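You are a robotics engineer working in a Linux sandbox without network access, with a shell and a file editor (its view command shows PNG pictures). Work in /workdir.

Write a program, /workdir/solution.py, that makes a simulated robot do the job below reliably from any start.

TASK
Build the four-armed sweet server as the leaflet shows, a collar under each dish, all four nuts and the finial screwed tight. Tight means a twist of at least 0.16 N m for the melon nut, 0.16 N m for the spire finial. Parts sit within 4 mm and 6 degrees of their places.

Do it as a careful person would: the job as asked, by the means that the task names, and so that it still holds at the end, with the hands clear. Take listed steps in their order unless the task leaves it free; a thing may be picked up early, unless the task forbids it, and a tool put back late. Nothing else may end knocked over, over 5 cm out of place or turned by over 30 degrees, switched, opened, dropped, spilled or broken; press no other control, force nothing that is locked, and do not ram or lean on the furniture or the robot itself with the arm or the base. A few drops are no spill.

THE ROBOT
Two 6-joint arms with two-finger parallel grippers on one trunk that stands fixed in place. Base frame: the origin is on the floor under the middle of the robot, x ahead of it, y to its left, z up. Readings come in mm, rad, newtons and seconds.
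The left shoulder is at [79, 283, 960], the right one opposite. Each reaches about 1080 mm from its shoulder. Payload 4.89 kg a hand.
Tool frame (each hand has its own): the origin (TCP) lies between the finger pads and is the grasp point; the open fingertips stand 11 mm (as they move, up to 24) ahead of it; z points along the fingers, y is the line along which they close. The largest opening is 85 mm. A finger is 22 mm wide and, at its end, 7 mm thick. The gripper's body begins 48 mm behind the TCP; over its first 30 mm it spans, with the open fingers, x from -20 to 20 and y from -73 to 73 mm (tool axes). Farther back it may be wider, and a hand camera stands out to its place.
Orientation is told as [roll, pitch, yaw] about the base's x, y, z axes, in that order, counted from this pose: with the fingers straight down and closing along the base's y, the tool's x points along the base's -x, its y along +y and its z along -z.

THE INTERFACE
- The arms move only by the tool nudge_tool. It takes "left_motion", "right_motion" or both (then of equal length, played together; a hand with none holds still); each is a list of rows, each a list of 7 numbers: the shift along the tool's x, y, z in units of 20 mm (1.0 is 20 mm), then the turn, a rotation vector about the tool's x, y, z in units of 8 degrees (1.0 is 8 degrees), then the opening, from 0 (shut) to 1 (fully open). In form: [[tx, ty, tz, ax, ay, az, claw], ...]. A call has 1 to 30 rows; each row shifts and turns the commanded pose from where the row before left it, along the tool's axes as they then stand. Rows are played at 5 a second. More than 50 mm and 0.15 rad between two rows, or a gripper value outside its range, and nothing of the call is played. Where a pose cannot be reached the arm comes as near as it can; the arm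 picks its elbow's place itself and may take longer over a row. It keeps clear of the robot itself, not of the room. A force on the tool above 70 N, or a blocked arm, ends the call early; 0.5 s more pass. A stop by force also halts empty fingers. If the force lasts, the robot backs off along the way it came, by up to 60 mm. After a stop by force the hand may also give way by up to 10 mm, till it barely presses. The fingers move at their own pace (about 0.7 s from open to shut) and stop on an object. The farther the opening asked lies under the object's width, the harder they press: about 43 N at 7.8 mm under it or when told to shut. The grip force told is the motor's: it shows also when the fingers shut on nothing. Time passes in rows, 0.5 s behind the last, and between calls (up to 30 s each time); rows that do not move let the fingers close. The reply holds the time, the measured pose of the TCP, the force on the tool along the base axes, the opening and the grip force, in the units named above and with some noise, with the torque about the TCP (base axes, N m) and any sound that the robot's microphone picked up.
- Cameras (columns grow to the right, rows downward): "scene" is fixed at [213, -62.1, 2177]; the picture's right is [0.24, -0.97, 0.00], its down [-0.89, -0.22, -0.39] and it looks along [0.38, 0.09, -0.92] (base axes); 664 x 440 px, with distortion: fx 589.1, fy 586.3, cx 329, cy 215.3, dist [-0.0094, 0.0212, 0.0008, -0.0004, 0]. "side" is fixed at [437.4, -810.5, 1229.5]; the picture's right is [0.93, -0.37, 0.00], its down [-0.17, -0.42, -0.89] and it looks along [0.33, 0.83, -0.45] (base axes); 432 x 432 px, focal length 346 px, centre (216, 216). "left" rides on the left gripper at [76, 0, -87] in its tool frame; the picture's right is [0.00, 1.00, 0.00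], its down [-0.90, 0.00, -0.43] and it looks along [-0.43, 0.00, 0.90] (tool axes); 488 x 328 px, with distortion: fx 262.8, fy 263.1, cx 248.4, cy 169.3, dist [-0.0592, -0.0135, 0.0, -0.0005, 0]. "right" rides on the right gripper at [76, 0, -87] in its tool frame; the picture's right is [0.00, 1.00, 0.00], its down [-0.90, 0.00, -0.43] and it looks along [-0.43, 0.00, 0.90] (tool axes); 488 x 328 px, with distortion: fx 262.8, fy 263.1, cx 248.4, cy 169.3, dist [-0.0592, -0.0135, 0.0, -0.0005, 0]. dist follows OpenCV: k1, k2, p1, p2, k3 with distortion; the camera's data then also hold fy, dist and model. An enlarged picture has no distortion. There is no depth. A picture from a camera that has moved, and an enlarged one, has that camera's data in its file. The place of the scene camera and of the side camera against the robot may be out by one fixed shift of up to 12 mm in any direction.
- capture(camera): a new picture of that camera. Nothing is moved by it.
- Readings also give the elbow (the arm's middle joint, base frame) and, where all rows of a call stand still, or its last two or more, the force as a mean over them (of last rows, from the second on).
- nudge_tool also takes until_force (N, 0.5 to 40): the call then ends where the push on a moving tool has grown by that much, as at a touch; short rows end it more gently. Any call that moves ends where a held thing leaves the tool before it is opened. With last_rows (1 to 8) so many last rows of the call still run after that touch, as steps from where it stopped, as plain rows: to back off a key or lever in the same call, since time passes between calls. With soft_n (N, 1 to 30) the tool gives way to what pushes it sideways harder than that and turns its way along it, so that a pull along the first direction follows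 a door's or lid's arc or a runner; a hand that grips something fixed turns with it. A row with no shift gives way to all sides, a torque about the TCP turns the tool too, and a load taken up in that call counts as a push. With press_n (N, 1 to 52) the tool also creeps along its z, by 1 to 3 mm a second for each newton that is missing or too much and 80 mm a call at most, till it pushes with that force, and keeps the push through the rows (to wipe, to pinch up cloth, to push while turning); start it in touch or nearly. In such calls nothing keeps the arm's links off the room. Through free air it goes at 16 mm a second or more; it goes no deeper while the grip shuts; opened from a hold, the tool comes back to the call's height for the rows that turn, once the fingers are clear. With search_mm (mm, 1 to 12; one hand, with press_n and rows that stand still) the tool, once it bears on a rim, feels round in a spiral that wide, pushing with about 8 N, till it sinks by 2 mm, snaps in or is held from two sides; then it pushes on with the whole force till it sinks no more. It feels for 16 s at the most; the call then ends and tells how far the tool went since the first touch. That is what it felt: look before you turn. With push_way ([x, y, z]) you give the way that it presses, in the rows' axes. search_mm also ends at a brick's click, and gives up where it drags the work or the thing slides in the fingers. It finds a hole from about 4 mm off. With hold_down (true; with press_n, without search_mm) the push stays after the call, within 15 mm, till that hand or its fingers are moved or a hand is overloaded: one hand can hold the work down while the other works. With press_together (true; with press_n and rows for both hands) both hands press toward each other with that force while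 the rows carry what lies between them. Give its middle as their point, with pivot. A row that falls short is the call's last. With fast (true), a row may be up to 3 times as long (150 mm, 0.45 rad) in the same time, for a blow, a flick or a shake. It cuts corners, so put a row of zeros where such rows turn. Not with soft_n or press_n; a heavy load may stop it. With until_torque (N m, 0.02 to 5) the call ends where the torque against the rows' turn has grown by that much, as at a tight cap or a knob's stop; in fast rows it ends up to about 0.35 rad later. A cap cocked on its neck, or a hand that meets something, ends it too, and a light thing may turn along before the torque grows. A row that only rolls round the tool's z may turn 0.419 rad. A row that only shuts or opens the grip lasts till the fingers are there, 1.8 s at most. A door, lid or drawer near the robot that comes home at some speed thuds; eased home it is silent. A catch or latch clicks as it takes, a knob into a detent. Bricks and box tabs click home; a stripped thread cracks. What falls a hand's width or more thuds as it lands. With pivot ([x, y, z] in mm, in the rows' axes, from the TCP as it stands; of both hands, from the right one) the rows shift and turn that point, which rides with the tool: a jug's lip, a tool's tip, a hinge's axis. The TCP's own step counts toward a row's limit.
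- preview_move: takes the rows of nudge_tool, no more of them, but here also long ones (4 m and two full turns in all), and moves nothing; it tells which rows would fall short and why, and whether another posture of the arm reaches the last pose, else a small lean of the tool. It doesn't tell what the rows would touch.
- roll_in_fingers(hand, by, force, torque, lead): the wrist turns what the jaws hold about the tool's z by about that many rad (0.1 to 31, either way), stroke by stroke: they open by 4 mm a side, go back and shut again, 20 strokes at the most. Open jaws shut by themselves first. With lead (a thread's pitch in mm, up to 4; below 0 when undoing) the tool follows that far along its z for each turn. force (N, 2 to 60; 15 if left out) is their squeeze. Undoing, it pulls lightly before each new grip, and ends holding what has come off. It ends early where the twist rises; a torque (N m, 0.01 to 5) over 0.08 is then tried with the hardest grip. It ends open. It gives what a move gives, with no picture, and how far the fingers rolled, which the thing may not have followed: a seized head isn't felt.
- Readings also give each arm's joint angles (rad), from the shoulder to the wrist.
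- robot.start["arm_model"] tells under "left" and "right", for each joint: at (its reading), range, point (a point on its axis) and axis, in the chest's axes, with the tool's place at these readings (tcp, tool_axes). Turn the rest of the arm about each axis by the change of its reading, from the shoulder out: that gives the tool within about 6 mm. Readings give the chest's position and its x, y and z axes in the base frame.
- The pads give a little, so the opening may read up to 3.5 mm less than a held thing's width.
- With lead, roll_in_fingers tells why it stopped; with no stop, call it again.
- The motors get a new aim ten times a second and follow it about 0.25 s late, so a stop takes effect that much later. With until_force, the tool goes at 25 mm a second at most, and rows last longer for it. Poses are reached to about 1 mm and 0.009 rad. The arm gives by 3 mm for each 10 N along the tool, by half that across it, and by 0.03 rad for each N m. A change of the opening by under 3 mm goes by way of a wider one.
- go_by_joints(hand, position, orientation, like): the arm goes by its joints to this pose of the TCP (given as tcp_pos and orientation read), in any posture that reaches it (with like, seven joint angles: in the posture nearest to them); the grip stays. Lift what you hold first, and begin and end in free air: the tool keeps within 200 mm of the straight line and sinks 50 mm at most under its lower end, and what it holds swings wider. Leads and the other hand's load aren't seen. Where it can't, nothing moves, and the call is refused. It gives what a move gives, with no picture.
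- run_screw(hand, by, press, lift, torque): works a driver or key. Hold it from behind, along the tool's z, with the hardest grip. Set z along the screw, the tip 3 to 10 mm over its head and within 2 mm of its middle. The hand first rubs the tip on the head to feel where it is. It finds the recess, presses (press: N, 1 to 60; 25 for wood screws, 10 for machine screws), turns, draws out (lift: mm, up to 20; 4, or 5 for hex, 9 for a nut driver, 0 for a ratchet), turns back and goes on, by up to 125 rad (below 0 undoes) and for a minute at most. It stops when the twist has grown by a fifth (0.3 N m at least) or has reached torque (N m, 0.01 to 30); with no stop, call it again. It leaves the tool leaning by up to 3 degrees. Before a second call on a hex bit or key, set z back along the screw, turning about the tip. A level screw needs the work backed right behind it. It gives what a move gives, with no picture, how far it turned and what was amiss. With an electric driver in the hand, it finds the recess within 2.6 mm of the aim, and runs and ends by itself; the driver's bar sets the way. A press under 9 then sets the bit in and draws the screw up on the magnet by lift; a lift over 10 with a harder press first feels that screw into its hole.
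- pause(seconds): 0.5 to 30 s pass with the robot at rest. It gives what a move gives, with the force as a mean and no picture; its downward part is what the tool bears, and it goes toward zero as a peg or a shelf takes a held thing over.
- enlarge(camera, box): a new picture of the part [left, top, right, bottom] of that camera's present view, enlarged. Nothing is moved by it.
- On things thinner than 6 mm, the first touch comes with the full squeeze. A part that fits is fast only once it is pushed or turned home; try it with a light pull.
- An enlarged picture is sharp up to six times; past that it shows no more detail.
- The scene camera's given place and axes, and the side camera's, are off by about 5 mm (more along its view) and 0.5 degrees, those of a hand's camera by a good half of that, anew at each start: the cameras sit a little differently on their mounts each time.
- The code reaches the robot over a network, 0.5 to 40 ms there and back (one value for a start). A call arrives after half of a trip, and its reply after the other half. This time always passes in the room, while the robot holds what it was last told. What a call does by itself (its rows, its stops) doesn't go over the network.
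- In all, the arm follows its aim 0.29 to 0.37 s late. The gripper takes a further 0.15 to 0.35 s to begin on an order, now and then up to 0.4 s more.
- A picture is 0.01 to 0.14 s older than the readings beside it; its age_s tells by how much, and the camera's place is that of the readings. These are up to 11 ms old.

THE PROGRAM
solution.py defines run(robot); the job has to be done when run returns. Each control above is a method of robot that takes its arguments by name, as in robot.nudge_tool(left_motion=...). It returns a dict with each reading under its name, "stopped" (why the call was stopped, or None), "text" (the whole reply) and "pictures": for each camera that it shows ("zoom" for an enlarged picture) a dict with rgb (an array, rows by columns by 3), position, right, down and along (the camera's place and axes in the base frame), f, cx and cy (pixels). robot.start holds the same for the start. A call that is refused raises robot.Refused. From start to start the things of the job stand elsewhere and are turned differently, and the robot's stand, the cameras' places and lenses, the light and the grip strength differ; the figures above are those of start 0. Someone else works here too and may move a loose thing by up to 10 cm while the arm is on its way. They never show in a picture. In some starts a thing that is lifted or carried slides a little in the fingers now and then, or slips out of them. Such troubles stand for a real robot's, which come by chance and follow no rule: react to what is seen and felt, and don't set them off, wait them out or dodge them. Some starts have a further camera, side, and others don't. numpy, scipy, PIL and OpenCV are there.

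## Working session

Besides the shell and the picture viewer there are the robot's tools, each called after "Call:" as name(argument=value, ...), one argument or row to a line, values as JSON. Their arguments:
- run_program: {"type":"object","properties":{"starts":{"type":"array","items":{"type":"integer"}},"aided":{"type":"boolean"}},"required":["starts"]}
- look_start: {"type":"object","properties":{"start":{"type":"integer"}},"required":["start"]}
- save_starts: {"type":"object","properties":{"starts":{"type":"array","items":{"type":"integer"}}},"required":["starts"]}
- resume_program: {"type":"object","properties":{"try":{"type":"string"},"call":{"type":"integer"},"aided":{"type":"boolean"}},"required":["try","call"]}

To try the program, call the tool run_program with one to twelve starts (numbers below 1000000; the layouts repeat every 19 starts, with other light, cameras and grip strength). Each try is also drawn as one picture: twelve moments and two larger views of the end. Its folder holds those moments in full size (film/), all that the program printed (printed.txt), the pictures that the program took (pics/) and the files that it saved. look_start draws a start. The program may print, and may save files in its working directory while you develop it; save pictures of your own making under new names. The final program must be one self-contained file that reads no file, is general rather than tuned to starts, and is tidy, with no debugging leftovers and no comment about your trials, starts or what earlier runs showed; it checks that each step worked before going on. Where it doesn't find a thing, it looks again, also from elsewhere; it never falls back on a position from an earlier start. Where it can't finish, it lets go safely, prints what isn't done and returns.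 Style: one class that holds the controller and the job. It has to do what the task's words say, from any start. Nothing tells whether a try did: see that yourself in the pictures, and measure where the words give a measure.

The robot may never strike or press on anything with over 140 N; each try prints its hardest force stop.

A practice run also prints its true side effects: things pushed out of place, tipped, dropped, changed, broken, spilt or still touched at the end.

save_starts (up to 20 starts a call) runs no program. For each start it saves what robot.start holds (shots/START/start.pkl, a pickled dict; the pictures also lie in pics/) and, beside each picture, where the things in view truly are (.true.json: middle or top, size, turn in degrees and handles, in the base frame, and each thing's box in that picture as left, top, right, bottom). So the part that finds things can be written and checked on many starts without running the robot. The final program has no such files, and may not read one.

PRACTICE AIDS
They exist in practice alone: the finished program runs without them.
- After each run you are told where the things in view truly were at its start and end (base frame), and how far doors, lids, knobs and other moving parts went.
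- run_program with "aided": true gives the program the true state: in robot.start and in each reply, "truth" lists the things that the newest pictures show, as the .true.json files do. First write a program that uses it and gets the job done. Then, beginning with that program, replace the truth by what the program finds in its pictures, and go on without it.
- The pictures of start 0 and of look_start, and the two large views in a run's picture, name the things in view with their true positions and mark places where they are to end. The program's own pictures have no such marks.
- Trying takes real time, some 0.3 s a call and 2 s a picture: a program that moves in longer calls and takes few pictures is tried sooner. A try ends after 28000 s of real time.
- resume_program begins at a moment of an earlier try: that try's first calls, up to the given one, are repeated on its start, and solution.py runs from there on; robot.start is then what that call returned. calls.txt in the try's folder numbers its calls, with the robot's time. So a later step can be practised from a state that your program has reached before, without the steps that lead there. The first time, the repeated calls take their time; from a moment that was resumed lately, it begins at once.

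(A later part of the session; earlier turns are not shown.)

```bash
cd /workdir && sed -n 1,480p src/e_builder.py
```

```text
# ---------------------------------------------------------------- the controller and the job

NOMINAL_TABLE = 740.0
OPENING = 9.0       # how much wider than a part the fingers open
HOVER = 60.0        # how far a hand stands back from its grip to look
LIFT = 28.0         # how far a part is lifted straight up before it is carried
GOOD_FIT = 0.52     # the share of a part's edges that has to be seen
PATIENCE = 30       # so many actions may pass with no part mounted; a setback counts as three
TWIST = 0.21        # N m, with a margin over the 0.16 that counts as tight
PITCH = 1.0         # of the threads
THREAD = 6.1        # how far above its seat a nut's thread takes
STROKE = 2.8        # how far the wrist turns either way from its middle when screwing
# Where a hand stands to see one part from many sides: yaw and lean in degrees, then the offset.
CIRCUIT = [(0, 0, (0, 0, 150)), (0, 0, (0, 0, 55)), (0, 25, (55, 0, 70)), (0, -25, (20, 50, 70)),
           (95, 20, (20, -50, 70)), (95, -20, (60, 0, 60)), (150, 0, (0, 0, 70)),
           (-95, 20, (20, 50, 70)), (-95, -20, (0, 0, 120)), (-150, 0, (50, -40, 60))]
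NUDGES = [np.zeros(3)] + [1.2 * level(a * 60 * DEG) for a in range(6)]  # where to feel for a pin


class Builder:
    """A step that goes wrong raises RuntimeError; the job then looks over the table and carries on."""

    def __init__(self, robot):
        self.robot, self.readings = robot, dict(robot.start)
        self.lenses = {name: view_of(robot.start["pictures"][name]) for name in ("scene", *SIDES)}
        self.camera_shifts = {hand: (self.pose(hand) @ CAMERA_MOUNT - self.lenses[hand].pose)[:3, 3] for hand in SIDES}
        self.camera_errors = {hand: np.eye(4) for hand in SIDES}
        self.claws = {hand: 1.0 for hand in SIDES}
        self.table, self.front, self.leaflet = NOMINAL_TABLE, None, np.zeros((0, 3))
        self.loose, self.racks, self.landmarks = [], [], []
        self.stacks, self.tips = {}, {}
        self.site, self.held, self.calibrated = None, None, set()
        self.cleared, self.tried, self.misses = None, [], []

    # ------------------------------------------------ moving

    def call(self, control, **arguments):
        reply = getattr(self.robot, control)(**arguments)
        self.readings.update(reply)
        return reply

    def pose(self, hand):
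        turn = Rotation.from_euler("xyz", self.readings[hand + "_orientation"]).as_matrix()
        return frame(self.readings[hand + "_tcp_pos"], turn)

    def force(self, hand):
        return np.array(self.readings[hand + "_ft_force"])

    def gap(self, hand):
        return self.readings[hand + "_finger_gap"]

    def slide(self, hand, poses, stride=48.0, **options):
        """Moves along straight lines through the poses. Gives the reason if it was stopped."""
        rows, last = [], self.pose(hand)
        for pose in poses:
            count = int(max(norm((pose - last)[:3, 3]) / stride, norm(turn_of(inv(last) @ pose)) / 0.148)) + 1
            marks = [between(last, pose, k / count) for k in range(count + 1)]
            for step in (inv(a) @ b for a, b in zip(marks, marks[1:])):
                rows.append(np.r_[step[:3, 3] * TOOL_AXES / 20, turn_of(step) * TOOL_AXES / (8 * DEG),
                                  self.claws[hand]].tolist())
            last = pose
        for first in range(0, len(rows), 30):
            stopped = self.call("nudge_tool", **{hand + "_motion": rows[first:first + 30]}, **options)["stopped"]
            if stopped:
                return stopped
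        return None

    def go(self, hand, pose):
        """A short move to a pose. It lands more truly than rows do."""
        stopped = self.call("go_by_joints", hand=hand, position=pose[:3, 3].tolist(),
                            orientation=Rotation.from_matrix(pose[:3, :3]).as_euler("xyz").tolist(),
                            like=list(self.readings[hand + "_joint angles"]))["stopped"]
        if stopped:
            raise RuntimeError(f"the {hand} arm was stopped: {stopped}")

    def gaps(self, hand, pose, points):
        """The room round each piece of a hand, and round what it holds, at a pose."""
        gaps = room(hand, pose, hand_boxes(max(self.gap(hand), self.claws[hand] * FULL_GAP)), points, self.table)
        if self.holds(hand):
            gaps = np.r_[gaps, load_room(self.held.part.kind, pose @ self.held.grip, points, self.table)]
        return gaps

    def travel(self, hand, goal):
        """Takes a hand, and what it holds, over everything else to a pose; slowly where room is scant."""
        points = self.obstacles()
        path = route(hand, self.pose(hand), goal, lambda pose: self.gaps(hand, pose, points), self.table)
        if path is None:
            raise RuntimeError(f"no clear way for the {hand} hand")
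        for tight, steps in groupby(path, lambda step: step[1] < AMPLE):
            poses = [pose for pose, _ in steps]
            stopped = self.slide(hand, poses, **({"until_force": 8} if tight else {}))
            if stopped or norm(self.force(hand)) > 7:
                raise RuntimeError(f"the {hand} arm was stopped: {stopped or 'it touches something'}")
            self.go(hand, poses[-1])

    def wind(self, hand, angle, stride=0.41, rest=0, **options):
        """Turns the wrist till it stands so far anticlockwise from its middle, and rests for some rows."""
        turn = SIDES[hand] * posture(hand, self.pose(hand)).roll - angle
        count = int(abs(turn) / stride) + 1
        rows = [[0, 0, 0, 0, 0, step / (8 * DEG), self.claws[hand]] for step in [turn / count] * count + [0] * rest]
        return self.call("nudge_tool", **{hand + "_motion": rows}, **options)["stopped"]

    def set_fingers(self, hand, gap):
        self.claws[hand] = min(gap / FULL_GAP, 1.0)
        self.call("nudge_tool", **{hand + "_motion": [[0, 0, 0, 0, 0, 0, self.claws[hand]]]})

    def park(self, hand):
        rest = frame((400, 520 * SIDES[hand], self.table + 280))
        if norm((self.pose(hand) - rest)[:3, 3]) > 20:
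            self.travel(hand, rest)

    def make_way_for(self, hand):
        self.park("left" if hand == "right" else "right")

    # ------------------------------------------------ what is where

    def holds(self, hand):
        return self.held is not None and self.held.hand == hand

    def mounted(self):
        return sum(map(len, self.stacks.values()))

    def things(self, but=()):
        """All that stands on the table or is mounted, without what is held."""
        but = [*but, self.held and self.held.part]
        things = self.loose + self.racks + [part for stack in self.stacks.values() for part in stack]
        return [thing for thing in things if not any(thing is other for other in but)]

    def obstacles(self, but=(), also=()):
        """Points over all things, sorted by y."""
        points = np.vstack([self.leaflet] + [points_of(thing) for thing in self.things(but) + list(also)])
        return points[points[:, 1].argsort()]

    def scene_error(self, place):
        """How far the scene camera is out at a place, going by things that a hand camera saw too."""
        if not self.landmarks:
            return np.zeros(3)
        places, errors = np.array(self.landmarks).swapaxes(0, 1)
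        return np.average(errors, 0, 1 / (norm(places[:, :2] - place[:2], axis=1) + 30) ** 3)

    def update(self, part, pose):
        """Takes a hand camera's word for a part's pose, and corrects the scene camera's by it."""
        if part.sighting is not None:
            self.landmarks.append((part.sighting[:3, 3], (pose - part.sighting)[:3, 3] * (1, 1, 0)))
        part.pose, part.sighting, part.sure = pose, None, True
        for thing in self.loose + self.racks:
            if thing.sighting is not None:
                thing.pose = shifted(thing.sighting, self.scene_error(thing.sighting[:3, 3]))
                thing.pose[2, 3] += self.table - thing.table

    def scene_views(self):
        """The scene camera's whole picture, then enlarged tiles of it where the table is."""
        lens = self.lenses["scene"]
        size = np.array(lens.rgb.shape[1::-1])
        pixels = project(lens, block(range(520, 1200, 20), range(-820, 780, 20), [self.table]))
        tiles = np.unique(pixels[in_picture(lens, pixels, 0)] // (size // 4), axis=0).astype(int)
        boxes = [np.r_[0, 0, size]] + [np.r_[tile, tile + 1] * np.tile(size // 4, 2) for tile in tiles]
        return [view_of(self.robot.enlarge(camera="scene", box=box.tolist())["pictures"]["zoom"]) for box in boxes]

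    def lacking(self):
        """How many things of each kind aren't accounted for."""
        return Counter(COUNTS) - Counter(thing.kind for thing in self.things())

    def map_table(self, top):
        """Finds the table's front edge and the leaflet, which leans back."""
        self.front = front_edge(top, self.table)
        corners = leaflet_outline(top, self.open_table(top, np.zeros_like))
        if corners is not None:
            foot = along_loop(on_plane(top, corners, self.table), corners, 8)[0]
            self.leaflet = np.vstack([foot + (0.4 * z, 0, z) for z in range(0, 330, 10)])

    def misses_at(self, place):
        """How often a hand camera has lately looked at a place in vain."""
        return sum(norm((place - miss)[:2]) < 20 for miss in self.misses)

    def open_table(self, top, error, in_dishes=False):
        """The pixels of an overhead view that show the table and, if asked for, the insides of dishes.
        Places where the hand cameras have made out nothing time and again are left out."""
        taken = np.zeros_like(top.hidden)
        for thing in sorted(self.things(self.racks), key=lambda thing: thing.pose[2, 3]):
            mask = shadow(top, SHAPES[thing.kind].pieces, shifted(thing.pose, -error(thing.pose[:3, 3])))
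            taken[mask > 0] = not (in_dishes and thing.kind in WALLS)
        for miss in self.misses:
            if self.misses_at(miss) > 2:
                paint(taken, project(top, ring(15, 8) + miss - error(miss)))
        if len(self.leaflet):
            paint(taken, project(top, self.leaflet[self.leaflet[:, 2] < self.leaflet[0, 2] + 1]))
        xs = on_plane(top, np.c_[np.zeros(len(taken)), np.arange(len(taken))], self.table)[:, :1]
        return (xs > self.front - 25) & (cv2.dilate(taken | top.hidden, np.ones((7, 7))) == 0)

    def into_dish(self, top, part, error):
        """A small part's pose, moved along the line of sight onto the floor of any dish that it is seen in."""
        middle = middle_of(part)
        for dish in sorted(self.things(), key=lambda thing: -thing.pose[2, 3]):
            place = on_plane(top, project(top, middle), middle[2] + dish.pose[2, 3] + DISH_FLOOR - self.table)
            if part.kind in SMALL and within(dish, place + error(place)):
                return shifted(part.pose, place - middle)
        return part.pose

    def add_things(self, top, error=np.zeros_like):
        """Adds what an overhead view shows of the lacking things. The scene camera's has an error."""
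        for in_dishes in (False, True):
            counts = {kind: count for kind, count in self.lacking().items() if not (in_dishes and kind in WALLS)}
            for thing in find_things(top, self.table, self.open_table(top, error, in_dishes), counts):
                seen = self.into_dish(top, thing, error) if in_dishes else thing.pose
                thing.sighting = None if error is np.zeros_like else seen
                thing.pose, thing.table, thing.sure, thing.lost = shifted(seen, error(seen[:3, 3])), self.table, False, False
                (self.racks if thing.kind == "rack" else self.loose).append(thing)

    def survey(self):
        """Finds the loose parts from above. Those that the server hides are taken to be where they were.
        For any that are lacking then, the hands' cameras search the table."""
        top = overhead(self.scene_views(), self.table)
        if self.front is None:
            self.map_table(top)
        known, self.loose, self.cleared = self.loose, [], None
        stuffs, screened = stuff_maps(top), ~self.open_table(top, self.scene_error)

        def still_there(part):
            seen = changed(part, pose=shifted(part.pose, -self.scene_error(part.pose[:3, 3])))
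            return (covered(screened, project(top, points_of(seen))).mean() > 0.3
                    or match_at(top, stuffs[part.kind], part.kind, seen.pose, 7).score > 1.25)

        self.loose = [part for part in known if not part.lost and still_there(part)]
        if self.mounted() == 1:
            self.stacks, self.tips = {}, {}
        self.add_things(top, self.scene_error)
        for hand, x, y in product(SIDES, (560, 780), (430, 130)):
            if self.lacking():
                self.make_way_for(hand)
                self.travel(hand, frame((x, y * SIDES[hand], self.table + 270)))
                view = self.snap(hand, block((x, x + 400), (-900, 900), [self.table]), 0, self.things())
                self.add_things(overhead([view], self.table))
        if self.lacking():
            print("Not found: " + ", ".join(self.lacking()))

    # ------------------------------------------------ looking with a hand camera

    def hide(self, view, hand, pose, focus, but=()):
        """Marks what covers the view of a point: the fingers, what they hold and things in front."""
        pieces = [carried(pose, block(*box.T)) for box in hand_boxes(self.gap(hand))[:8]]
        if self.holds(hand) and not any(self.held.part is part for part in but):
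            pieces += [carried(pose @ self.held.grip, piece) for piece in SHAPES[self.held.part.kind].pieces]
        eye = view.pose[:3, 3]
        for thing in self.things(but):
            if norm(thing.pose[:2, 3] - focus[:2]) < 250 and not within(thing, focus):
                own = [carried(thing.pose, piece[::1 + len(piece) // 40]) for piece in SHAPES[thing.kind].pieces]
                pieces += [piece for piece in own if piece[:, 2].max() > focus[2]
                           and 40 < norm(piece.mean(0) - eye) < norm(focus - eye) + 15]
        view.hidden = cv2.dilate(shadow(view, pieces, np.eye(4)), np.ones((5, 5)))

    def sight(self, hand, stand, points, but):
        """The share of the points that a hand's camera would see from a pose."""
        view = changed(self.lenses[hand], pose=stand @ CAMERA_MOUNT)
        self.hide(view, hand, stand, points.mean(0), but)
        return shown(view, points, 20)

    def snap(self, hand, points, margin, but=(), focus=None):
        """An enlarged view of these points."""
        lens = changed(self.lenses[hand], pose=self.pose(hand) @ CAMERA_MOUNT)
        size, pixels = np.array(lens.rgb.shape[1::-1]), project(lens, points)
        half = (np.ptp(pixels, axis=0) / 2 + margin * scale_at(lens, points.mean(0))) / size
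        half = np.clip(half.max(), 1 / 12, 1 / 2) * size
        middle = np.clip((pixels.min(0) + pixels.max(0)) / 2, half, size - half)
        box = np.round(np.r_[middle - half, middle + half]).astype(int).tolist()
        view = view_of(self.robot.enlarge(camera=hand, box=box)["pictures"]["zoom"])
        view.hand = shifted(view.pose, self.camera_shifts[hand]) @ inv(CAMERA_MOUNT)
        view.pose = view.hand @ CAMERA_MOUNT @ self.camera_errors[hand]
        self.hide(view, hand, view.hand, points.mean(0) if focus is None else focus, but)
        return view

    def calibrate(self, hand):
        """Finds how a hand's camera sits, and the table's height, from many views of one small part."""
        obstacles, easy = self.obstacles(), frame((700, 330 * SIDES[hand], 0))

        def stands(part):
            top = frame(part.pose[:3, 3] + Z * SHAPES[part.kind].skin[:, 2].max())
            poses = [top @ spun(yaw * DEG) @ frame(turn=Y * lean * DEG) @ frame(offset) for yaw, lean, offset in CIRCUIT]
            return [pose for pose in poses if awkwardness(hand, [pose], FULL_GAP, obstacles, self.table) < 3]

        part = min((part for part in self.loose if part.kind in ("collar", "column", "nut") and upright(part.pose)),
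                   key=lambda part: apart(part.pose, easy) / 150 + 2 * (part.kind != "collar") - len(stands(part))
                   + self.doubt(part.pose))
        body, top = SHAPES[part.kind], Z * SHAPES[part.kind].skin[:, 2].max()
        self.tried.append(part.pose)
        self.make_way_for(hand)
        views, pixels, shifts, pose, lost = [], [], [], part.pose, 0
        for stand in stands(part):
            self.travel(hand, shifted(stand, (pose - part.pose)[:3, 3]))
            search = 6 if views else 28
            view = self.snap(hand, carried(pose, body.skin), search + 3, [part])
            seen, share = fit([view], body, pose, (5, 5, 1, 0, 0, 0), search, about=top)
            if share > GOOD_FIT:
                pose = shifted(seen, Z * (pose - seen)[2, 3])
                views.append(view)
                shifts.append((self.pose(hand) - view.hand)[:3, 3])
                pixels.append(project(view, carried(seen, top)))
            elif (lost := lost + 1) > 1:
                break
        if len(views) < 6:
            raise RuntimeError(f"the {hand} camera lost sight of a {part.kind}")

        def misses(x):
            offsets = [(project(changed(v, pose=v.pose @ frame(x[:3], x[3:6])), x[6:]) - p) / scale_at(v, x[6:])
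                       for v, p in zip(views, pixels)]
            return np.r_[np.ravel(offsets) / 0.2, x[:6] / (3, 3, 3, 0.006, 0.006, 0.006)]

        x = least_squares(misses, np.r_[np.zeros(6), carried(pose, top)], loss="soft_l1", x_scale="jac").x
        self.camera_errors[hand] = self.camera_errors[hand] @ frame(x[:3], x[3:6])
        self.camera_shifts[hand] = self.camera_shifts[hand] + np.mean(shifts, 0)
        foot = x[6:] + np.mean(shifts, 0) - top
        self.table = foot[2]
        self.update(part, frame(foot))
        self.calibrated.add(hand)

    def locate(self, hand, part):
        """Looks at a loose part from nearby and updates its pose. Only from here can a nut be told from
        the finial, and which way up a small part is."""
        view = self.snap(hand, points_of(part), 14, [part])
        floor = lowest(part.kind, part.pose)
        place = np.r_[middle_of(part)[:2], floor if part.kind in SMALL and floor > self.table + 1.5 else self.table]
        kinds = THREADED if part.kind in THREADED and not part.sure else [part.kind]

        def attempt(kind, poses, leans=False):
            spread = (4, 4, 0.3, 0, 0, 0) if plumb(poses[0]) else (4, 4, 1, 0.05, 0.05, 0.1)
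            spread = {"arm": (4, 4, 1.5, 0.03, 0.03, 0.1), "base": (4, 4, 0.3, 0, 0, 0.2)}.get(kind, spread)
            pose, share = fit([view], SHAPES[kind], poses[0], (4, 4, 3, 0.15, 0.15, 0.15) if leans else spread, 12,
                              poses[1:], SHAPES[kind].skin.mean(0), (3, 2) * leans + (1.6, 1.0, 0.6, 0.5))
            return Record(kind=kind, pose=pose, share=share - 0.15 * leans)

        if part.kind in SMALL:
            seen = [attempt(kind, [shifted(pose, place) for pose in all_round(rest)])
                    for kind in kinds for rest in rests(kind)]
        else:
            seen = [attempt(part.kind, [part.pose @ spun(a * 10 * DEG) for a in range(9 if part.kind == "base" else 1)])]
        if part.kind != "base" and max(one.share for one in seen) < 0.7:
            seen += [attempt(kind, [shifted(pose, place) for pose in leaning(kind, part.pose)], True) for kind in kinds]
        best = max(seen, key=lambda one: one.share + 0.08 * (upright(one.pose) and plumb(one.pose)))
        if best.share < GOOD_FIT or shown(view, points_of(best)) < 0.5:
            part.lost = True
            self.misses.append(place)
            raise RuntimeError(f"the {part.kind} isn't where it was")
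        if best.pose[:3, 2] @ part.pose[:3, 2] < 0.98:
            part.sighting = None
        self.update(part, best.pose)
        for other in [other for other in self.loose if other.kind == best.kind and not other.sure][:1]:
            other.kind = part.kind
        part.kind = best.kind

    def look_at(self, part, hands=SIDES):
        """Brings a hand's camera to where it has a free view of a loose part, and locates that."""
        points, obstacles, options = points_of(part), self.obstacles(), []
        top = frame(np.r_[middle_of(part)[:2], points[:, 2].max()])
        for hand, turn, lean, height in product(hands, ROUND[::2], (0, 22, -22, 44, -44), (HOVER, 2.5 * HOVER)):
            stand = top @ turn @ frame(turn=Y * lean * DEG) @ frame(Z * height)
            cost = awkwardness(hand, [stand], FULL_GAP, obstacles, self.table) + abs(lean) / 20 + height / HOVER
            options += [Record(hand=hand, pose=stand, cost=cost + abs(posture(hand, stand).roll) / 8)] * bool(cost < 20)
        for option in sorted(options, key=lambda option: option.cost):
            if self.sight(option.hand, option.pose, points, [part]) > 0.8:
                self.make_way_for(option.hand)
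                self.travel(option.hand, option.pose)
                return self.locate(option.hand, part)
        raise RuntimeError(f"no hand can look at the {part.kind}")

    def measure_grip(self):
        """Finds how the held part sits between the fingers. It may have slid, or swung about the pinch."""
        self.check_grip()
        held, body = self.held, SHAPES[self.held.part.kind]
        view = self.snap(held.hand, carried(self.pose(held.hand) @ held.grip, body.skin), 8, [held.part])
        view.pose = inv(view.hand) @ view.pose
        pinch_point = Z * (8 - finger_reach(held.width))
        about, sure = carried(inv(held.grip), pinch_point), 0.55 if body.hollow else 0.78

        def attempt(angle, slide, freedom=0.1):
            grip = frame(pinch_point - Z * slide, Y * angle * DEG) @ frame(-pinch_point) @ held.grip
            return fit([view], body, grip, (3, 1.5, 1.5, 0.05, freedom, 0.05), 5 + slide / 2, about=about,
                       reaches=(2.5, 1.6, 1.0, 0.6, 0.5))

        grip, share = attempt(0, 0, 0.01 if held.part.kind in THREADED else 0.1)
        if share < sure:
            other = max((attempt(*change) for change in product(range(-40, 41, 8), (0, 5, 10))), key=lambda one: one[1])
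            grip, share = other if other[1] > share + 0.2 else (grip, share)
        if share < 0.7 * sure:
            raise RuntimeError(f"the {held.part.kind} can't be made out in the fingers")
        held.grip, change = grip, grip @ inv(held.first)
        if norm(turn_of(change)) > 12 * DEG or norm(carried(change, pinch_point) - pinch_point) > 7.5:
            raise RuntimeError(f"the {held.part.kind} has slid in the fingers")

    def lookouts(self, hand, pose, points, but, count):
        """Poses near this one from which the camera sees the points, from different sides."""
        obstacles, focus, options = self.obstacles(), points.mean(0), []
        for offset in product((-70, -35, 0, 35, 70), (-70, -35, 0, 35, 70), (0, 35)):
            stand = shifted(pose, offset)
            cost = awkwardness(hand, [stand], self.gap(hand), obstacles, self.table)
            if cost < 20 and self.gaps(hand, stand, obstacles).min() > 13:
                ray = (stand @ CAMERA_MOUNT)[:3, 3] - focus
                cost += 20 * (1 - self.sight(hand, stand, points, but)) + norm(ray) / 100 + 60 * max(unit(ray)[2] - 0.93, 0)
                options.append(Record(pose=stand, cost=cost, ray=unit(ray)))
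        if not options:
            raise RuntimeError("no place to look from")
        chosen = []
        for _ in range(count):
            chosen.append(min(options, key=lambda option: option.cost + sum(
                15 * max(0.45 - norm(option.ray - other.ray), 0) for other in chosen)))
        return [option.pose for option in reversed(chosen)]

    def measure_post(self, hand, post, pose, count=2):
        """Measures the topmost part on a post, or the base at an empty socket, from near a pose."""
        part = self.stacks.get(post, self.stacks[ROD])[-1]
        body = SHAPES[part.kind]
        if post not in self.stacks:
            about = carried(SOCKETS[post], Z * PEG_LENGTH)
            points = np.r_[ring(34, HUB_TOP, count=8), ring(6, 0, count=12) + about]
            spread = (3, 3, 0.7, 0.003, 0.003, 0.05)
        else:
            about = carried(inv(part.pose), self.tips[post])
            seat = SEATS[part.kind]
            if part.kind not in ("base", "arm"):
                body = changed(body, pieces=body.pieces + pin(seat[2], about[2]))
            points = np.r_[np.linspace(seat + (about - seat) / 4, about, 8), ring(12, 0, count=8) + seat]
            spread = (3, 3, 1, 0.02, 0.02, 0.02 if part.kind == "arm" else 0)
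        points, views = carried(part.pose, points), []
        for stand in self.lookouts(hand, pose, points, [part], count):
            self.travel(hand, stand)
            framed = points_of(part) if body.hollow else points
            views.append(self.snap(hand, framed, 10, [part] + self.stacks.get(post, []), points.mean(0)))
        pose, share = fit(views[::-1], body, part.pose, spread, 7, about=about, reaches=(2.5, 1.6, 1.0, 0.6, 0.5))
        if share < GOOD_FIT:
            raise RuntimeError(f"the {part.kind} on the server isn't where it was")
        if post in self.stacks:
            self.tips[post] = carried(pose, about)
        part.pose = pose
        return views

    # ------------------------------------------------ planning

    def doubt(self, pose):
        """A cost for a hand pose like those of late attempts that came to nothing."""
        return 2 * sum(apart(pose, other) < 20 and norm(pose[:3, :3] - other[:3, :3]) < 0.6 for other in self.tried)

    def plan(self, part, goals, also=(), start=None, hands=SIDES):
        """The easiest way to take a part to one of the goals, or None. Without goals, just to lift it.

        A goal has poses for the part, the height from which it is lowered, the lean it allows and,
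        if it is on the server, its post. start is where the part is supposed to be by then.
        """
        points, start, best = self.obstacles([part], also), part.pose if start is None else start, None

        def easiest(hand, poses, rise, gap):
            costs = [awkwardness(hand, [pose, shifted(pose, Z * rise), pose @ frame(Z * HOVER)], gap, points,
                                 self.table) + abs(posture(hand, pose).roll) / 8 + self.doubt(pose) for pose in poses]
            return min(zip(costs, range(len(costs))), default=(np.inf, None))

        for grip, hand in product(grips(part.kind, start, self.table), hands):
            suited, gap = [goal for goal in goals if grip.firm or goal.post is None], grip.width + OPENING
            if (best and best.cost < grip.cost + 1) or (goals and not suited):
                continue
            cost, index = easiest(hand, grip.poses, LIFT, gap)
            if cost == np.inf:
                continue
            hold = inv(start) @ grip.poses[index]
            for goal in suited or [None]:
                more, targets = 0, goal and goal.poses
                if goal:
                    if part.kind != "arm" and not plumb(targets[0]):  # a round part is laid with the pinch level
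                        targets = [pose @ spun(half - heading(hold[:3, 1])) for pose in targets for half in (0, np.pi)]
                    targets = [pose for pose in targets if tilt_of(pose @ hold) < goal.lean]
                    more, index = easiest(hand, [pose @ hold for pose in targets], goal.rise, gap)
                if grip.cost + cost + more < (best.cost if best else np.inf):
                    best = Record(cost=grip.cost + cost + more, part=part, hand=hand, width=grip.width, hold=hold,
                                  goal=goal, target=goal and targets[index])
        return best

    def goal_on(self, kind, post):
        if post not in self.stacks:
            return Record(poses=[self.stacks[ROD][0].pose @ SOCKETS[post]], rise=PEG_LENGTH + 12, lean=50 * DEG,
                          post=post)
        below = self.stacks[post][-1]
```

```bash
cd /workdir && sed -n 481,970p src/e_builder.py
```

```text
        seat = frame(np.r_[self.tips[post][:2], carried(below.pose, SEATS[below.kind])[2]])
        return Record(poses=[seat @ turn for turn in ROUND], rise=self.tips[post][2] - seat[2, 3] + 12,
                      lean=(3 if kind in THREADED else 50) * DEG, post=post)

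    def reach_over(self, places):
        """For each hand, whether it can stand upright over each place."""
        poses = np.array([frame(place) for place in places])
        return np.array([posture(hand, poses).slack > 22 for hand in SIDES])

    def screw_reach(self, site):
        """The places of the screws of a server at a site, and which hand can stand over which."""
        screws = np.array([part.pose[:3, 3] for part in design(site, len(STEPS)) if part.kind in THREADED])
        return screws, self.reach_over(screws + Z * 60)

    def plan_slide(self, base, site, but):
        """The easiest hold for sliding the base to a site, or None. Best the fingers close along the way."""
        points, way, plans = self.obstacles([base, *but]), unit((site - base.pose)[:3, 3] + 1e-9), []
        for hand, hold in product(SIDES, HUB_HOLDS):
            poses = [pose @ hold for pose in track(base.pose, site)]
            askew = 1 - min(abs(pose[:3, 1] @ way) for pose in poses)
            if askew < 0.6:
                poses += [end @ frame(Z * HOVER) for end in (poses[0], poses[-1])]
                cost = awkwardness(hand, poses, FULL_GAP, points, self.table) / len(poses) + 3 * askew
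                plans += [Record(cost=cost, hand=hand, hold=hold)] * bool(cost < np.inf)
        return min(plans, key=lambda plan: plan.cost, default=None)

    def choose_site(self, base):
        """Where to build: the hands must stand upright over every screw, with few parts in the way."""
        others = [part for part in self.loose if part is not base]
        middles = np.array([middle_of(part)[:2] for part in others])
        radii = np.array([norm(points_of(part)[:, :2] - middle, axis=1).max() for part, middle in zip(others, middles)])
        late = np.array([part.kind not in ("arm", "column", "collar") for part in others])
        fixed, options = cKDTree(self.obstacles(self.loose)[:, :2]), []
        grid = product(np.arange(self.front + 85, 880, 20), np.arange(-320, 320, 20), np.arange(-30, 31, 15) * DEG)
        for site in [base.pose] + [frame((x, y, self.table), base.pose[:3, :3]) @ spun(yaw) for x, y, yaw in grid]:
            screws, reach = self.screw_reach(site)
            way = np.linspace(base.pose[:2, 3], site[:2, 3], 12)
            if reach.any(0).all() and fixed.query(way[3:])[0].min() > 78 and fixed.query(screws[:, :2])[0].min() > 20:
                gaps = norm(middles[:, None] - screws[:, :2], axis=2) - radii[:, None]
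                in_the_way = (gaps[:, ROD] < 90) | (gaps[:, STUDS].min(1) < np.where(late, 65, 25))
                in_the_way |= norm(middles[:, None] - way, axis=2).min(1) - radii < 80
                cost = in_the_way.sum() + 0.6 * (~reach).sum() + apart(site, base.pose) / 200
                options.append((cost + norm(turn_of(site @ inv(base.pose))) + 2 * (site is not base.pose), site))
        for _, site in sorted(options, key=lambda option: option[0]):
            if site is base.pose or self.plan_slide(base, site, others):
                return site
        raise RuntimeError("no room to build within reach")

    def server_to_be(self, steps):
        """The server after so many steps, and the base all along its way if it has yet to be slid."""
        ways = [track(part.pose, self.site) for part in self.loose if part.kind == "base"]
        return design(self.site, steps) + [Record(kind="base", pose=pose) for way in ways for pose in way]

    def free_spots(self, part, rest, hands=SIDES):
        """A few goals on the table for a part that rests that way, clear of all things and of the
        server to be. The best come first: those that one of these hands reaches."""
        ys = self.obstacles()[:, 1]
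        spots = block(np.arange(self.front + 30, 930, 12), np.arange(ys.min() + 30, ys.max() - 30, 12), [self.table])
        reach = self.reach_over(spots + Z * 110)
        spots, reach = spots[reach.any(0)], reach[:, reach.any(0)]
        foot = carried(rest, SHAPES[part.kind].skin)
        foot = foot[np.unique(np.round(foot[:, :2] / 8), axis=0, return_index=True)[1]]
        things = distance_from(self.obstacles([part]))
        server = distance_from(np.vstack([points_of(p) for p in self.server_to_be(len(STEPS))]))
        gaps = np.array([np.minimum.reduce([things(feet), server(feet) - 25, feet[..., 0] - self.front]).min(1)
                         for feet in (spots[:, None] + carried(turn, foot) for turn in ROUND)]).T
        costs = norm(spots - middle_of(part), axis=1) / 200 + 3 * np.exp(-gaps.mean(1) / 15) + ~reach.all(0) / 2
        costs += 5 * ~reach[[hand in hands for hand in SIDES]].any(0)
        costs[gaps.max(1) < 14] = np.inf
        goals = []
        while costs.min() < np.inf and len(goals) < 20:
            best = costs.argmin()
            poses = [frame(spots[best]) @ turn @ rest for turn, gap in zip(ROUND, gaps[best]) if gap >= 14]
            goals.append(Record(poses=poses, rise=LIFT, lean=58 * DEG, post=None))
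            costs[norm(spots - spots[best], axis=1) < 50] = np.inf
        return goals

    def detour(self, part, spots, onward):
        """A plan that sets a part down at a spot from which it can go on to an onward goal, or None."""
        for spot in spots:
            if not self.plan(part, [spot]):
                continue
            if part.kind != "arm" and upright(spot.poses[0]):
                poses = spot.poses * bool(not onward or self.plan(part, onward, start=spot.poses[0]))
            else:
                poses = [pose for pose in spot.poses[::2] if not onward or self.plan(part, onward, start=pose)]
            plan = self.plan(part, [changed(spot, poses=poses)])
            if plan:
                return plan
        return None

    # ------------------------------------------------ handling

    def go_gently(self, hand, pose, limit=8):
        stopped = self.slide(hand, [pose], until_force=limit)
        if stopped:
            raise RuntimeError(f"the {hand} hand met something: {stopped}")

    def check_grip(self):
        if not -3.6 < self.gap(self.held.hand) - self.held.width < 3:
            raise RuntimeError(f"the {self.held.part.kind} isn't between the fingers")

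    def grip(self, hand, part, width):
        """Shuts the fingers on a part. held.grip is its pose in the hand; held.way_out is the height to
        which the hand has to rise before it can carry the part off, or None if it mustn't."""
        self.set_fingers(hand, 0)
        grip = inv(self.pose(hand)) @ part.pose
        self.held = Record(hand=hand, part=part, width=width, grip=grip, first=grip, way_out=None)
        self.check_grip()

    def take(self, plan):
        """Looks at a part, grips it as planned and lifts it. False if the look calls for a new plan."""
        hand, part, kind, gap = plan.hand, plan.part, plan.part.kind, plan.width + OPENING
        self.make_way_for(hand)
        self.claws[hand] = gap / FULL_GAP
        self.tried.append(part.pose @ plan.hold)
        hover = part.pose @ plan.hold @ frame(Z * HOVER)
        blind, before = self.sight(hand, hover, points_of(part), [part]) < 0.75, part.pose
        if blind:
            self.look_at(part, [hand])
        else:
            self.travel(hand, hover)
            self.locate(hand, part)
        grasp = part.pose @ plan.hold
        hover = grasp @ frame(Z * HOVER)
        if (part.kind != kind or norm(turn_of(part.pose @ inv(before))) > 10 * DEG
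                or awkwardness(hand, track(hover, grasp), gap, self.obstacles([part]), self.table) == np.inf):
            return False
        if blind or apart(hover, self.pose(hand)) > 3:
            self.travel(hand, hover)
        self.go_gently(hand, grasp @ frame(Z * 6))
        self.go(hand, grasp)
        self.grip(hand, part, plan.width)
        self.held.way_out = grasp[2, 3] + LIFT
        self.go_gently(hand, shifted(grasp, Z * LIFT), 35)
        self.measure_grip()
        return True

    def aligned(self, target):
        """The hand pose that puts the held part at a pose. A round part keeps its turn in the hand."""
        if self.held.part.kind != "arm":
            held = self.pose(self.held.hand) @ self.held.grip
            target = frame(target[:3, 3], turned(held, swing(held[:3, 2], target[:3, 2]))[:3, :3])
        return target @ inv(self.held.grip)

    def settle(self, hand, pose):
        """Moves till the held part's origin is truly where this hand pose puts it."""
        aim = pose
        for _ in range(4):
            self.go(hand, aim)
            miss = (pose - self.pose(hand))[:3] @ self.held.grip[:, 3]
            if norm(miss[:2]) < 0.3:
                break
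            aim = shifted(aim, 0.7 * miss)
        return aim

    def touch_down(self, hand, depth, force=3.0):
        """Lowers the held part till it bears on something. Gives its pose then."""
        self.slide(hand, [shifted(self.pose(hand), -Z * depth)], stride=1.0, until_force=force)
        return self.pose(hand) @ self.held.grip

    def let_go(self):
        hand, part = self.held.hand, self.held.part
        part.pose = self.pose(hand) @ self.held.grip
        self.set_fingers(hand, self.held.width + OPENING * (2 if part.kind == "base" else 1))
        self.held = None
        self.slide(hand, [self.pose(hand) @ frame(Z * HOVER)])

    def set_down(self, target, height):
        """Stands the held part on the table, feeling for that from a height."""
        hand, part = self.held.hand, self.held.part
        pose = self.aligned(target)
        self.go_gently(hand, shifted(pose, Z * (height + 3)))
        self.go(hand, shifted(pose, Z * height))
        self.touch_down(hand, height + 5)
        self.let_go()
        part.pose[2, 3] = target[2, 3]

    def shift(self, plan):
        """Takes a part to another place on the table."""
        if self.take(plan):
            self.travel(plan.hand, shifted(plan.target @ plan.hold, Z * LIFT))
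            self.measure_grip()
            self.set_down(plan.target, 2)
            self.locate(plan.hand, plan.part)

    def put_away(self):
        """Stands the held part at any free spot."""
        hand, part, hold = self.held.hand, self.held.part, inv(self.held.grip)
        points = self.obstacles()
        for rest in rests(part.kind):
            for target in (pose for spot in self.free_spots(part, rest, [hand]) for pose in spot.poses):
                poses = [target @ hold, shifted(target @ hold, Z * LIFT), target @ hold @ frame(Z * HOVER)]
                if awkwardness(hand, poses, self.held.width + OPENING, points, self.table) < 8:
                    self.travel(hand, poses[1])
                    return self.set_down(target, 15)
        raise RuntimeError(f"no spot to put the {part.kind} down")

    def back_off(self):
        """After a setback: puts down what is still held and takes the hands out of the way."""
        if self.held:
            hand, way_out = self.held.hand, self.held.way_out
            if way_out is None or self.gap(hand) < 1.5:
                self.held.part.lost = True
                self.let_go()
            else:
                self.slide(hand, [shifted(self.pose(hand), Z * max(way_out - self.pose(hand)[2, 3], 0))], stride=8.0)
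                self.put_away()
        for hand in sorted(SIDES, key=lambda hand: SIDES[hand] * self.pose(hand)[1, 3]):
            self.park(hand)

    def set_aside(self, part, goals=()):
        """Stands a part at a free spot from which it can go on to a goal. A lying part that can't be
        stood up where it is, is first laid where it can. False if there is no way."""
        if not self.plan(part, []):
            return False
        hands = [hand for hand in SIDES
                 if any(self.plan(part, [goal], start=goal.poses[0], hands=[hand]) for goal in goals)]
        spots = self.free_spots(part, rests(part.kind)[0], hands or SIDES)
        plan = self.detour(part, spots, goals)
        if not plan and not (upright(part.pose) and plumb(part.pose)):
            plan = self.detour(part, spots, [])
            for rest in rests(part.kind)[1:]:
                plan = plan or self.detour(part, self.free_spots(part, rest), spots[:2])
        if plan:
            self.shift(plan)
        return bool(plan)

    def make_room(self, part):
        """Sets aside a loose thing that hems a part in. False if there is none."""
        near = cKDTree(points_of(part))
        gaps = [(near.query(points_of(other))[0].min(), other) for other in self.loose
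                if other is not part and other.kind != "base" and not within(other, middle_of(part))]
        return any(self.set_aside(other) for gap, other in sorted(gaps, key=lambda pair: pair[0]) if gap < 40)

    def give_way(self, hand, pose):
        """The pose, moved along any clear sideways push on the hand."""
        push = self.force(hand) * (1, 1, 0)
        return shifted(pose, 0.25 * push) if norm(push) > 2 else pose

    def thread_on(self, hand, pose, depth):
        """Feels the held part onto its pin or into its socket, which is that deep. True if it went."""
        for offset in NUDGES:
            aim, sunk = self.settle(hand, shifted(pose, offset + Z * (depth + 2))), 3
            free = self.force(hand)[2]
            for _ in range(6):
                self.go(hand, shifted(aim, -Z * sunk))
                last, aim = aim, self.give_way(hand, aim)
                if self.force(hand)[2] - free < 3:
                    sunk += 2
                elif aim is last:
                    break
                if sunk > 7:
                    return True
        self.go(hand, shifted(pose, Z * (depth + 12)))
        return False

    def push_home(self, plan, pose):
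        """Lowers the held part along its post. True if it comes to bear at its seat."""
        hand = plan.hand
        left = (self.pose(hand) - pose)[2, 3]
        if left > 8:
            self.slide(hand, [shifted(self.pose(hand), -Z * (left - 5))], stride=3.0, until_force=6)
        for force in (4, 7, 10, 12, 12):
            self.touch_down(hand, max((self.pose(hand) - pose)[2, 3], 0) + 4, force)
            if plan.part.kind == "arm":
                self.measure_grip()
            height = (self.pose(hand) @ self.held.grip - plan.target)[2, 3]
            print('home', force, round(height, 1), self.force(hand))
            if height < 2:
                return height > -6
            self.go(hand, self.give_way(hand, self.pose(hand)))
        return False

    def line_up(self, plan):
        """Measures the post and the held part. Gives the hand's pose for the part's seat, and how
        far above that the part first meets the post."""
        hand, post = plan.hand, plan.goal.post
        self.measure_post(hand, post, shifted(plan.target @ plan.hold, Z * (plan.goal.rise + 12)))
        self.measure_grip()
        plan.goal = self.goal_on(plan.part.kind, post)
        plan.target = min(plan.goal.poses, key=lambda pose: norm(turn_of(pose @ inv(plan.target))))
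        self.travel(hand, shifted(self.aligned(plan.target), Z * plan.goal.rise))
        self.held.way_out = self.pose(hand)[2, 3]
        return self.aligned(plan.target), plan.goal.rise - 12

    def insert(self, plan):
        """Puts the held part on its post, down to its seat."""
        hand, part = plan.hand, plan.part
        for _ in range(2):
            pose, depth = self.line_up(plan)
            if self.thread_on(hand, pose, depth):
                if self.push_home(plan, pose):
                    return self.let_go()
                self.slide(hand, [shifted(self.pose(hand), Z * (self.held.way_out - self.pose(hand)[2, 3]))], stride=5.0)
        raise RuntimeError(f"the {part.kind} won't go onto its post")

    def upright_at(self, hand, place):
        return frame(place, Z * heading(self.pose(hand)[:3, 0]))

    def start_thread(self, plan):
        """Presses the held nut over its stud and turns it till the thread has drawn it down a little.
        Gives the hand's place for the nut's seat."""
        hand, depth = plan.hand, self.line_up(plan)[1]
        if tilt_of(self.held.grip) > 5 * DEG or norm(self.held.grip[:2, 3]) > 2.5:
            raise RuntimeError(f"the {plan.part.kind} sits askew in the fingers")
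        self.wind(hand, STROKE)
        seat = self.upright_at(hand, plan.target[:3, 3]) @ frame(-self.held.grip[:3, 3])
        for offset in NUDGES:
            aim = self.settle(hand, shifted(seat, offset + Z * (depth + 2)))
            for height in THREAD + np.array([1.3, -0.7, -1.5]):
                self.go(hand, shifted(aim, Z * (height - depth - 2)))
                aim = self.give_way(hand, aim)
            print('sunk', round((self.pose(hand) - seat)[2, 3], 2), self.force(hand), round(depth, 1), self.held.grip[:3, 3])
            if (self.pose(hand) - seat)[2, 3] < THREAD + 1.8:
                cocked = self.wind(hand, -STROKE, until_torque=0.08)
                print('drawn', round((self.pose(hand) - seat)[2, 3], 2), cocked)
                if not cocked and (self.pose(hand) - seat)[2, 3] < THREAD + 0.8:
                    return np.r_[plan.target[:2, 3], seat[2, 3]]
                self.wind(hand, STROKE)
            self.go(hand, shifted(seat, Z * (depth + 6)))
        raise RuntimeError(f"the {plan.part.kind} won't go onto its stud")

    def regrip(self, hand, place, gap):
        """Opens, winds the wrist back and takes a nut anew."""
        self.set_fingers(hand, self.held.width + OPENING)
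        self.wind(hand, STROKE)
        self.go(hand, self.upright_at(hand, place))
        self.set_fingers(hand, gap)
        self.check_grip()

    def tighten(self, hand, seat):
        """Turns on with the hardest grip till the twist has been felt three times. It never turns back
        while it grips, as a stop by torque would: that loosens the nut."""
        for _ in range(3):
            self.regrip(hand, seat, 0)
            felt = 0
            for angle in np.arange(STROKE - 0.25, -STROKE, -0.25):
                self.wind(hand, angle, 0.1, rest=3)
                print('twist', round(angle, 2), self.readings[hand + "_wrist_torque"], self.readings[hand + "_gripper_force"])
                felt += self.readings[hand + "_wrist_torque"][2] > TWIST
                if felt == 3:
                    return
        raise RuntimeError(f"the {self.held.part.kind} doesn't get tight")

    def screw_on(self, plan):
        """Runs the held nut or finial down with a light grip, and tightens it."""
        hand, seat, advance = plan.hand, self.start_thread(plan), PITCH * STROKE / np.pi
        self.held.way_out = None
        for height in np.arange(THREAD - advance, -2, -advance):
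            self.regrip(hand, seat + Z * max(height, 0), plan.width - 3.3)
            if self.wind(hand, -STROKE, until_torque=0.08):
                break
        print('left', height, SIDES[hand] * posture(hand, self.pose(hand)).roll)
        self.tighten(hand, seat)
        self.let_go()

    def check_seat(self, plan):
        """Looks whether the part that was just let go sits where it belongs; in doubt, from elsewhere too."""
        hand, part, body = plan.hand, plan.part, SHAPES[plan.part.kind]
        points, stack = carried(plan.target, body.skin), [part] + self.stacks.get(plan.goal.post, [])
        for look in range(3):
            if look:
                self.travel(hand, self.lookouts(hand, self.pose(hand), points, stack, look)[0])
            pose, share = fit([self.snap(hand, points, 10, stack)], body, plan.target, (1, 1, 3, 0.03, 0.03, 0.02), 5,
                              about=body.skin.mean(0), reaches=(2.5, 1.6, 1.0, 0.6, 0.5))
            print('seat', part.kind, round(share, 2), (pose - plan.target)[:3, 3], round(tilt_of(pose) / DEG, 1))
            if share > GOOD_FIT and norm((pose - plan.target)[:3, 3]) < 3.5 and tilt_of(pose) < 6 * DEG:
                return
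        part.lost = True
        raise RuntimeError(f"the {part.kind} doesn't sit where it belongs")

    def record(self, plan):
        part, post = plan.part, plan.goal.post
        self.loose = [other for other in self.loose if other is not part]
        part.pose = plan.target
        if post not in self.stacks:
            self.tips[post] = carried(part.pose, np.array([ARM_SPAN, 0, STUD_TOP]))
        self.stacks.setdefault(post, []).append(part)
        self.tried, self.misses = [], []

    # ------------------------------------------------ the job

    def loose_parts(self, kind):
        parts = [part for part in self.loose if part.kind == kind]
        if not parts:
            self.misses = []
            raise RuntimeError(f"no {kind} is in sight")
        return parts

    def in_the_way(self, part, server):
        near = cKDTree(np.vstack([points_of(p) for p in server])).query(points_of(part))[0].min()
        if near < 15 or any(within(dish, middle_of(part)) for dish in self.things([part])):
            return True
        return near < 330 and self.plan(part, [], server) is None

    def clear_way(self, steps):
        """Sets aside one part that lies in a dish, or that the server would hit or shut in after so many
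        steps. False if there is none."""
        server = self.server_to_be(steps)
        return any(self.set_aside(part) for part in self.loose if part.kind != "base" and self.in_the_way(part, server))

    def slide_base(self, base):
        plan = self.plan_slide(base, self.site, [])
        if plan is None:
            self.set_aside(max((part for part in self.loose if part is not base),
                               key=lambda part: points_of(part)[:, 2].max() - apart(part.pose, self.site) / 20))
            return
        hand, self.claws[plan.hand] = plan.hand, 1.0
        self.make_way_for(hand)
        self.travel(hand, base.pose @ plan.hold @ frame(Z * HOVER))
        self.locate(hand, base)
        self.go_gently(hand, base.pose @ plan.hold)
        self.grip(hand, base, HUB_WIDTH)
        stopped = self.slide(hand, [shifted(self.site @ plan.hold, Z * 1.5)], stride=5.0, until_force=35)
        self.let_go()
        base.pose = frame(np.r_[base.pose[:2, 3], self.table], Z * heading(base.pose[:3, 0]))
        self.locate(hand, base)
        if stopped:
            raise RuntimeError(f"the base didn't slide: {stopped}")

    def stand_base(self):
        """One action toward having the base where the hands can work on the server."""
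        base = self.loose_parts("base")[0]
        if not base.sure:
            self.look_at(base)
            self.site = self.choose_site(base)
        if apart(base.pose, self.site) < 25 and self.screw_reach(base.pose)[1].any(0).all():
            self.loose = [part for part in self.loose if part is not base]
            self.site, self.stacks[ROD], self.tips[ROD] = base.pose, [base], carried(base.pose, Z * ROD_TOP)
        elif not self.clear_way(0):
            self.slide_base(base)

    def mount(self, kind, posts):
        goals = [self.goal_on(kind, post) for post in posts]
        parts = sorted(self.loose_parts(kind),
                       key=lambda part: apart(part.pose, self.site) + 1000 * self.misses_at(middle_of(part)))
        if self.misses_at(middle_of(parts[0])) > 1 and self.make_room(parts[0]):
            self.misses = []
            return
        plan = next(filter(None, (self.plan(part, goals) for part in parts)), None)
        if plan is None:
            if not any(self.set_aside(part, goals) for part in parts) and not any(map(self.make_room, parts)):
                raise RuntimeError(f"no {kind} can be brought to the server")
        elif self.take(plan):
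            (self.screw_on if kind in THREADED else self.insert)(plan)
            self.check_seat(plan)
            self.record(plan)

    def missing(self):
        """The steps that aren't done: their numbers, their parts and the posts that lack them."""
        steps = [(step, kind, [post for post in posts if kind not in [part.kind for part in self.stacks.get(post, [])]])
                 for step, (kind, posts) in enumerate(STEPS, 1)]
        return [step for step in steps if step[2]]

    def act(self):
        """Does the next thing that the job needs."""
        step, kind, posts = self.missing()[0]
        if self.calibrated != set(SIDES):
            self.calibrate(min(set(SIDES) - self.calibrated))
        elif not self.stacks:
            self.stand_base()
        elif self.cleared == step or not self.clear_way(step):
            self.cleared = step
            self.mount(kind, posts)

    def run(self):
        patience, most, upset = PATIENCE, 0, True
        while self.missing() and patience > 0:
            try:
                if upset:
                    self.back_off()
                    self.survey()
                self.act()
                upset = False
            except (RuntimeError, self.robot.Refused) as trouble:
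                print(f"Setback: {trouble}")
                upset = True
            patience = PATIENCE if self.mounted() > most else patience - (3 if upset else 1)
            most = max(most, self.mounted())
        try:
            self.back_off()
        except (RuntimeError, self.robot.Refused) as trouble:
            print(f"The hands aren't clear: {trouble}")
        left = [f"{len(posts)} x {kind}" for _, kind, posts in self.missing()]
        print("Not done, still to be mounted: " + ", ".join(left) if left else "The sweet server is built.")


def run(robot):
    Builder(robot).run()
```

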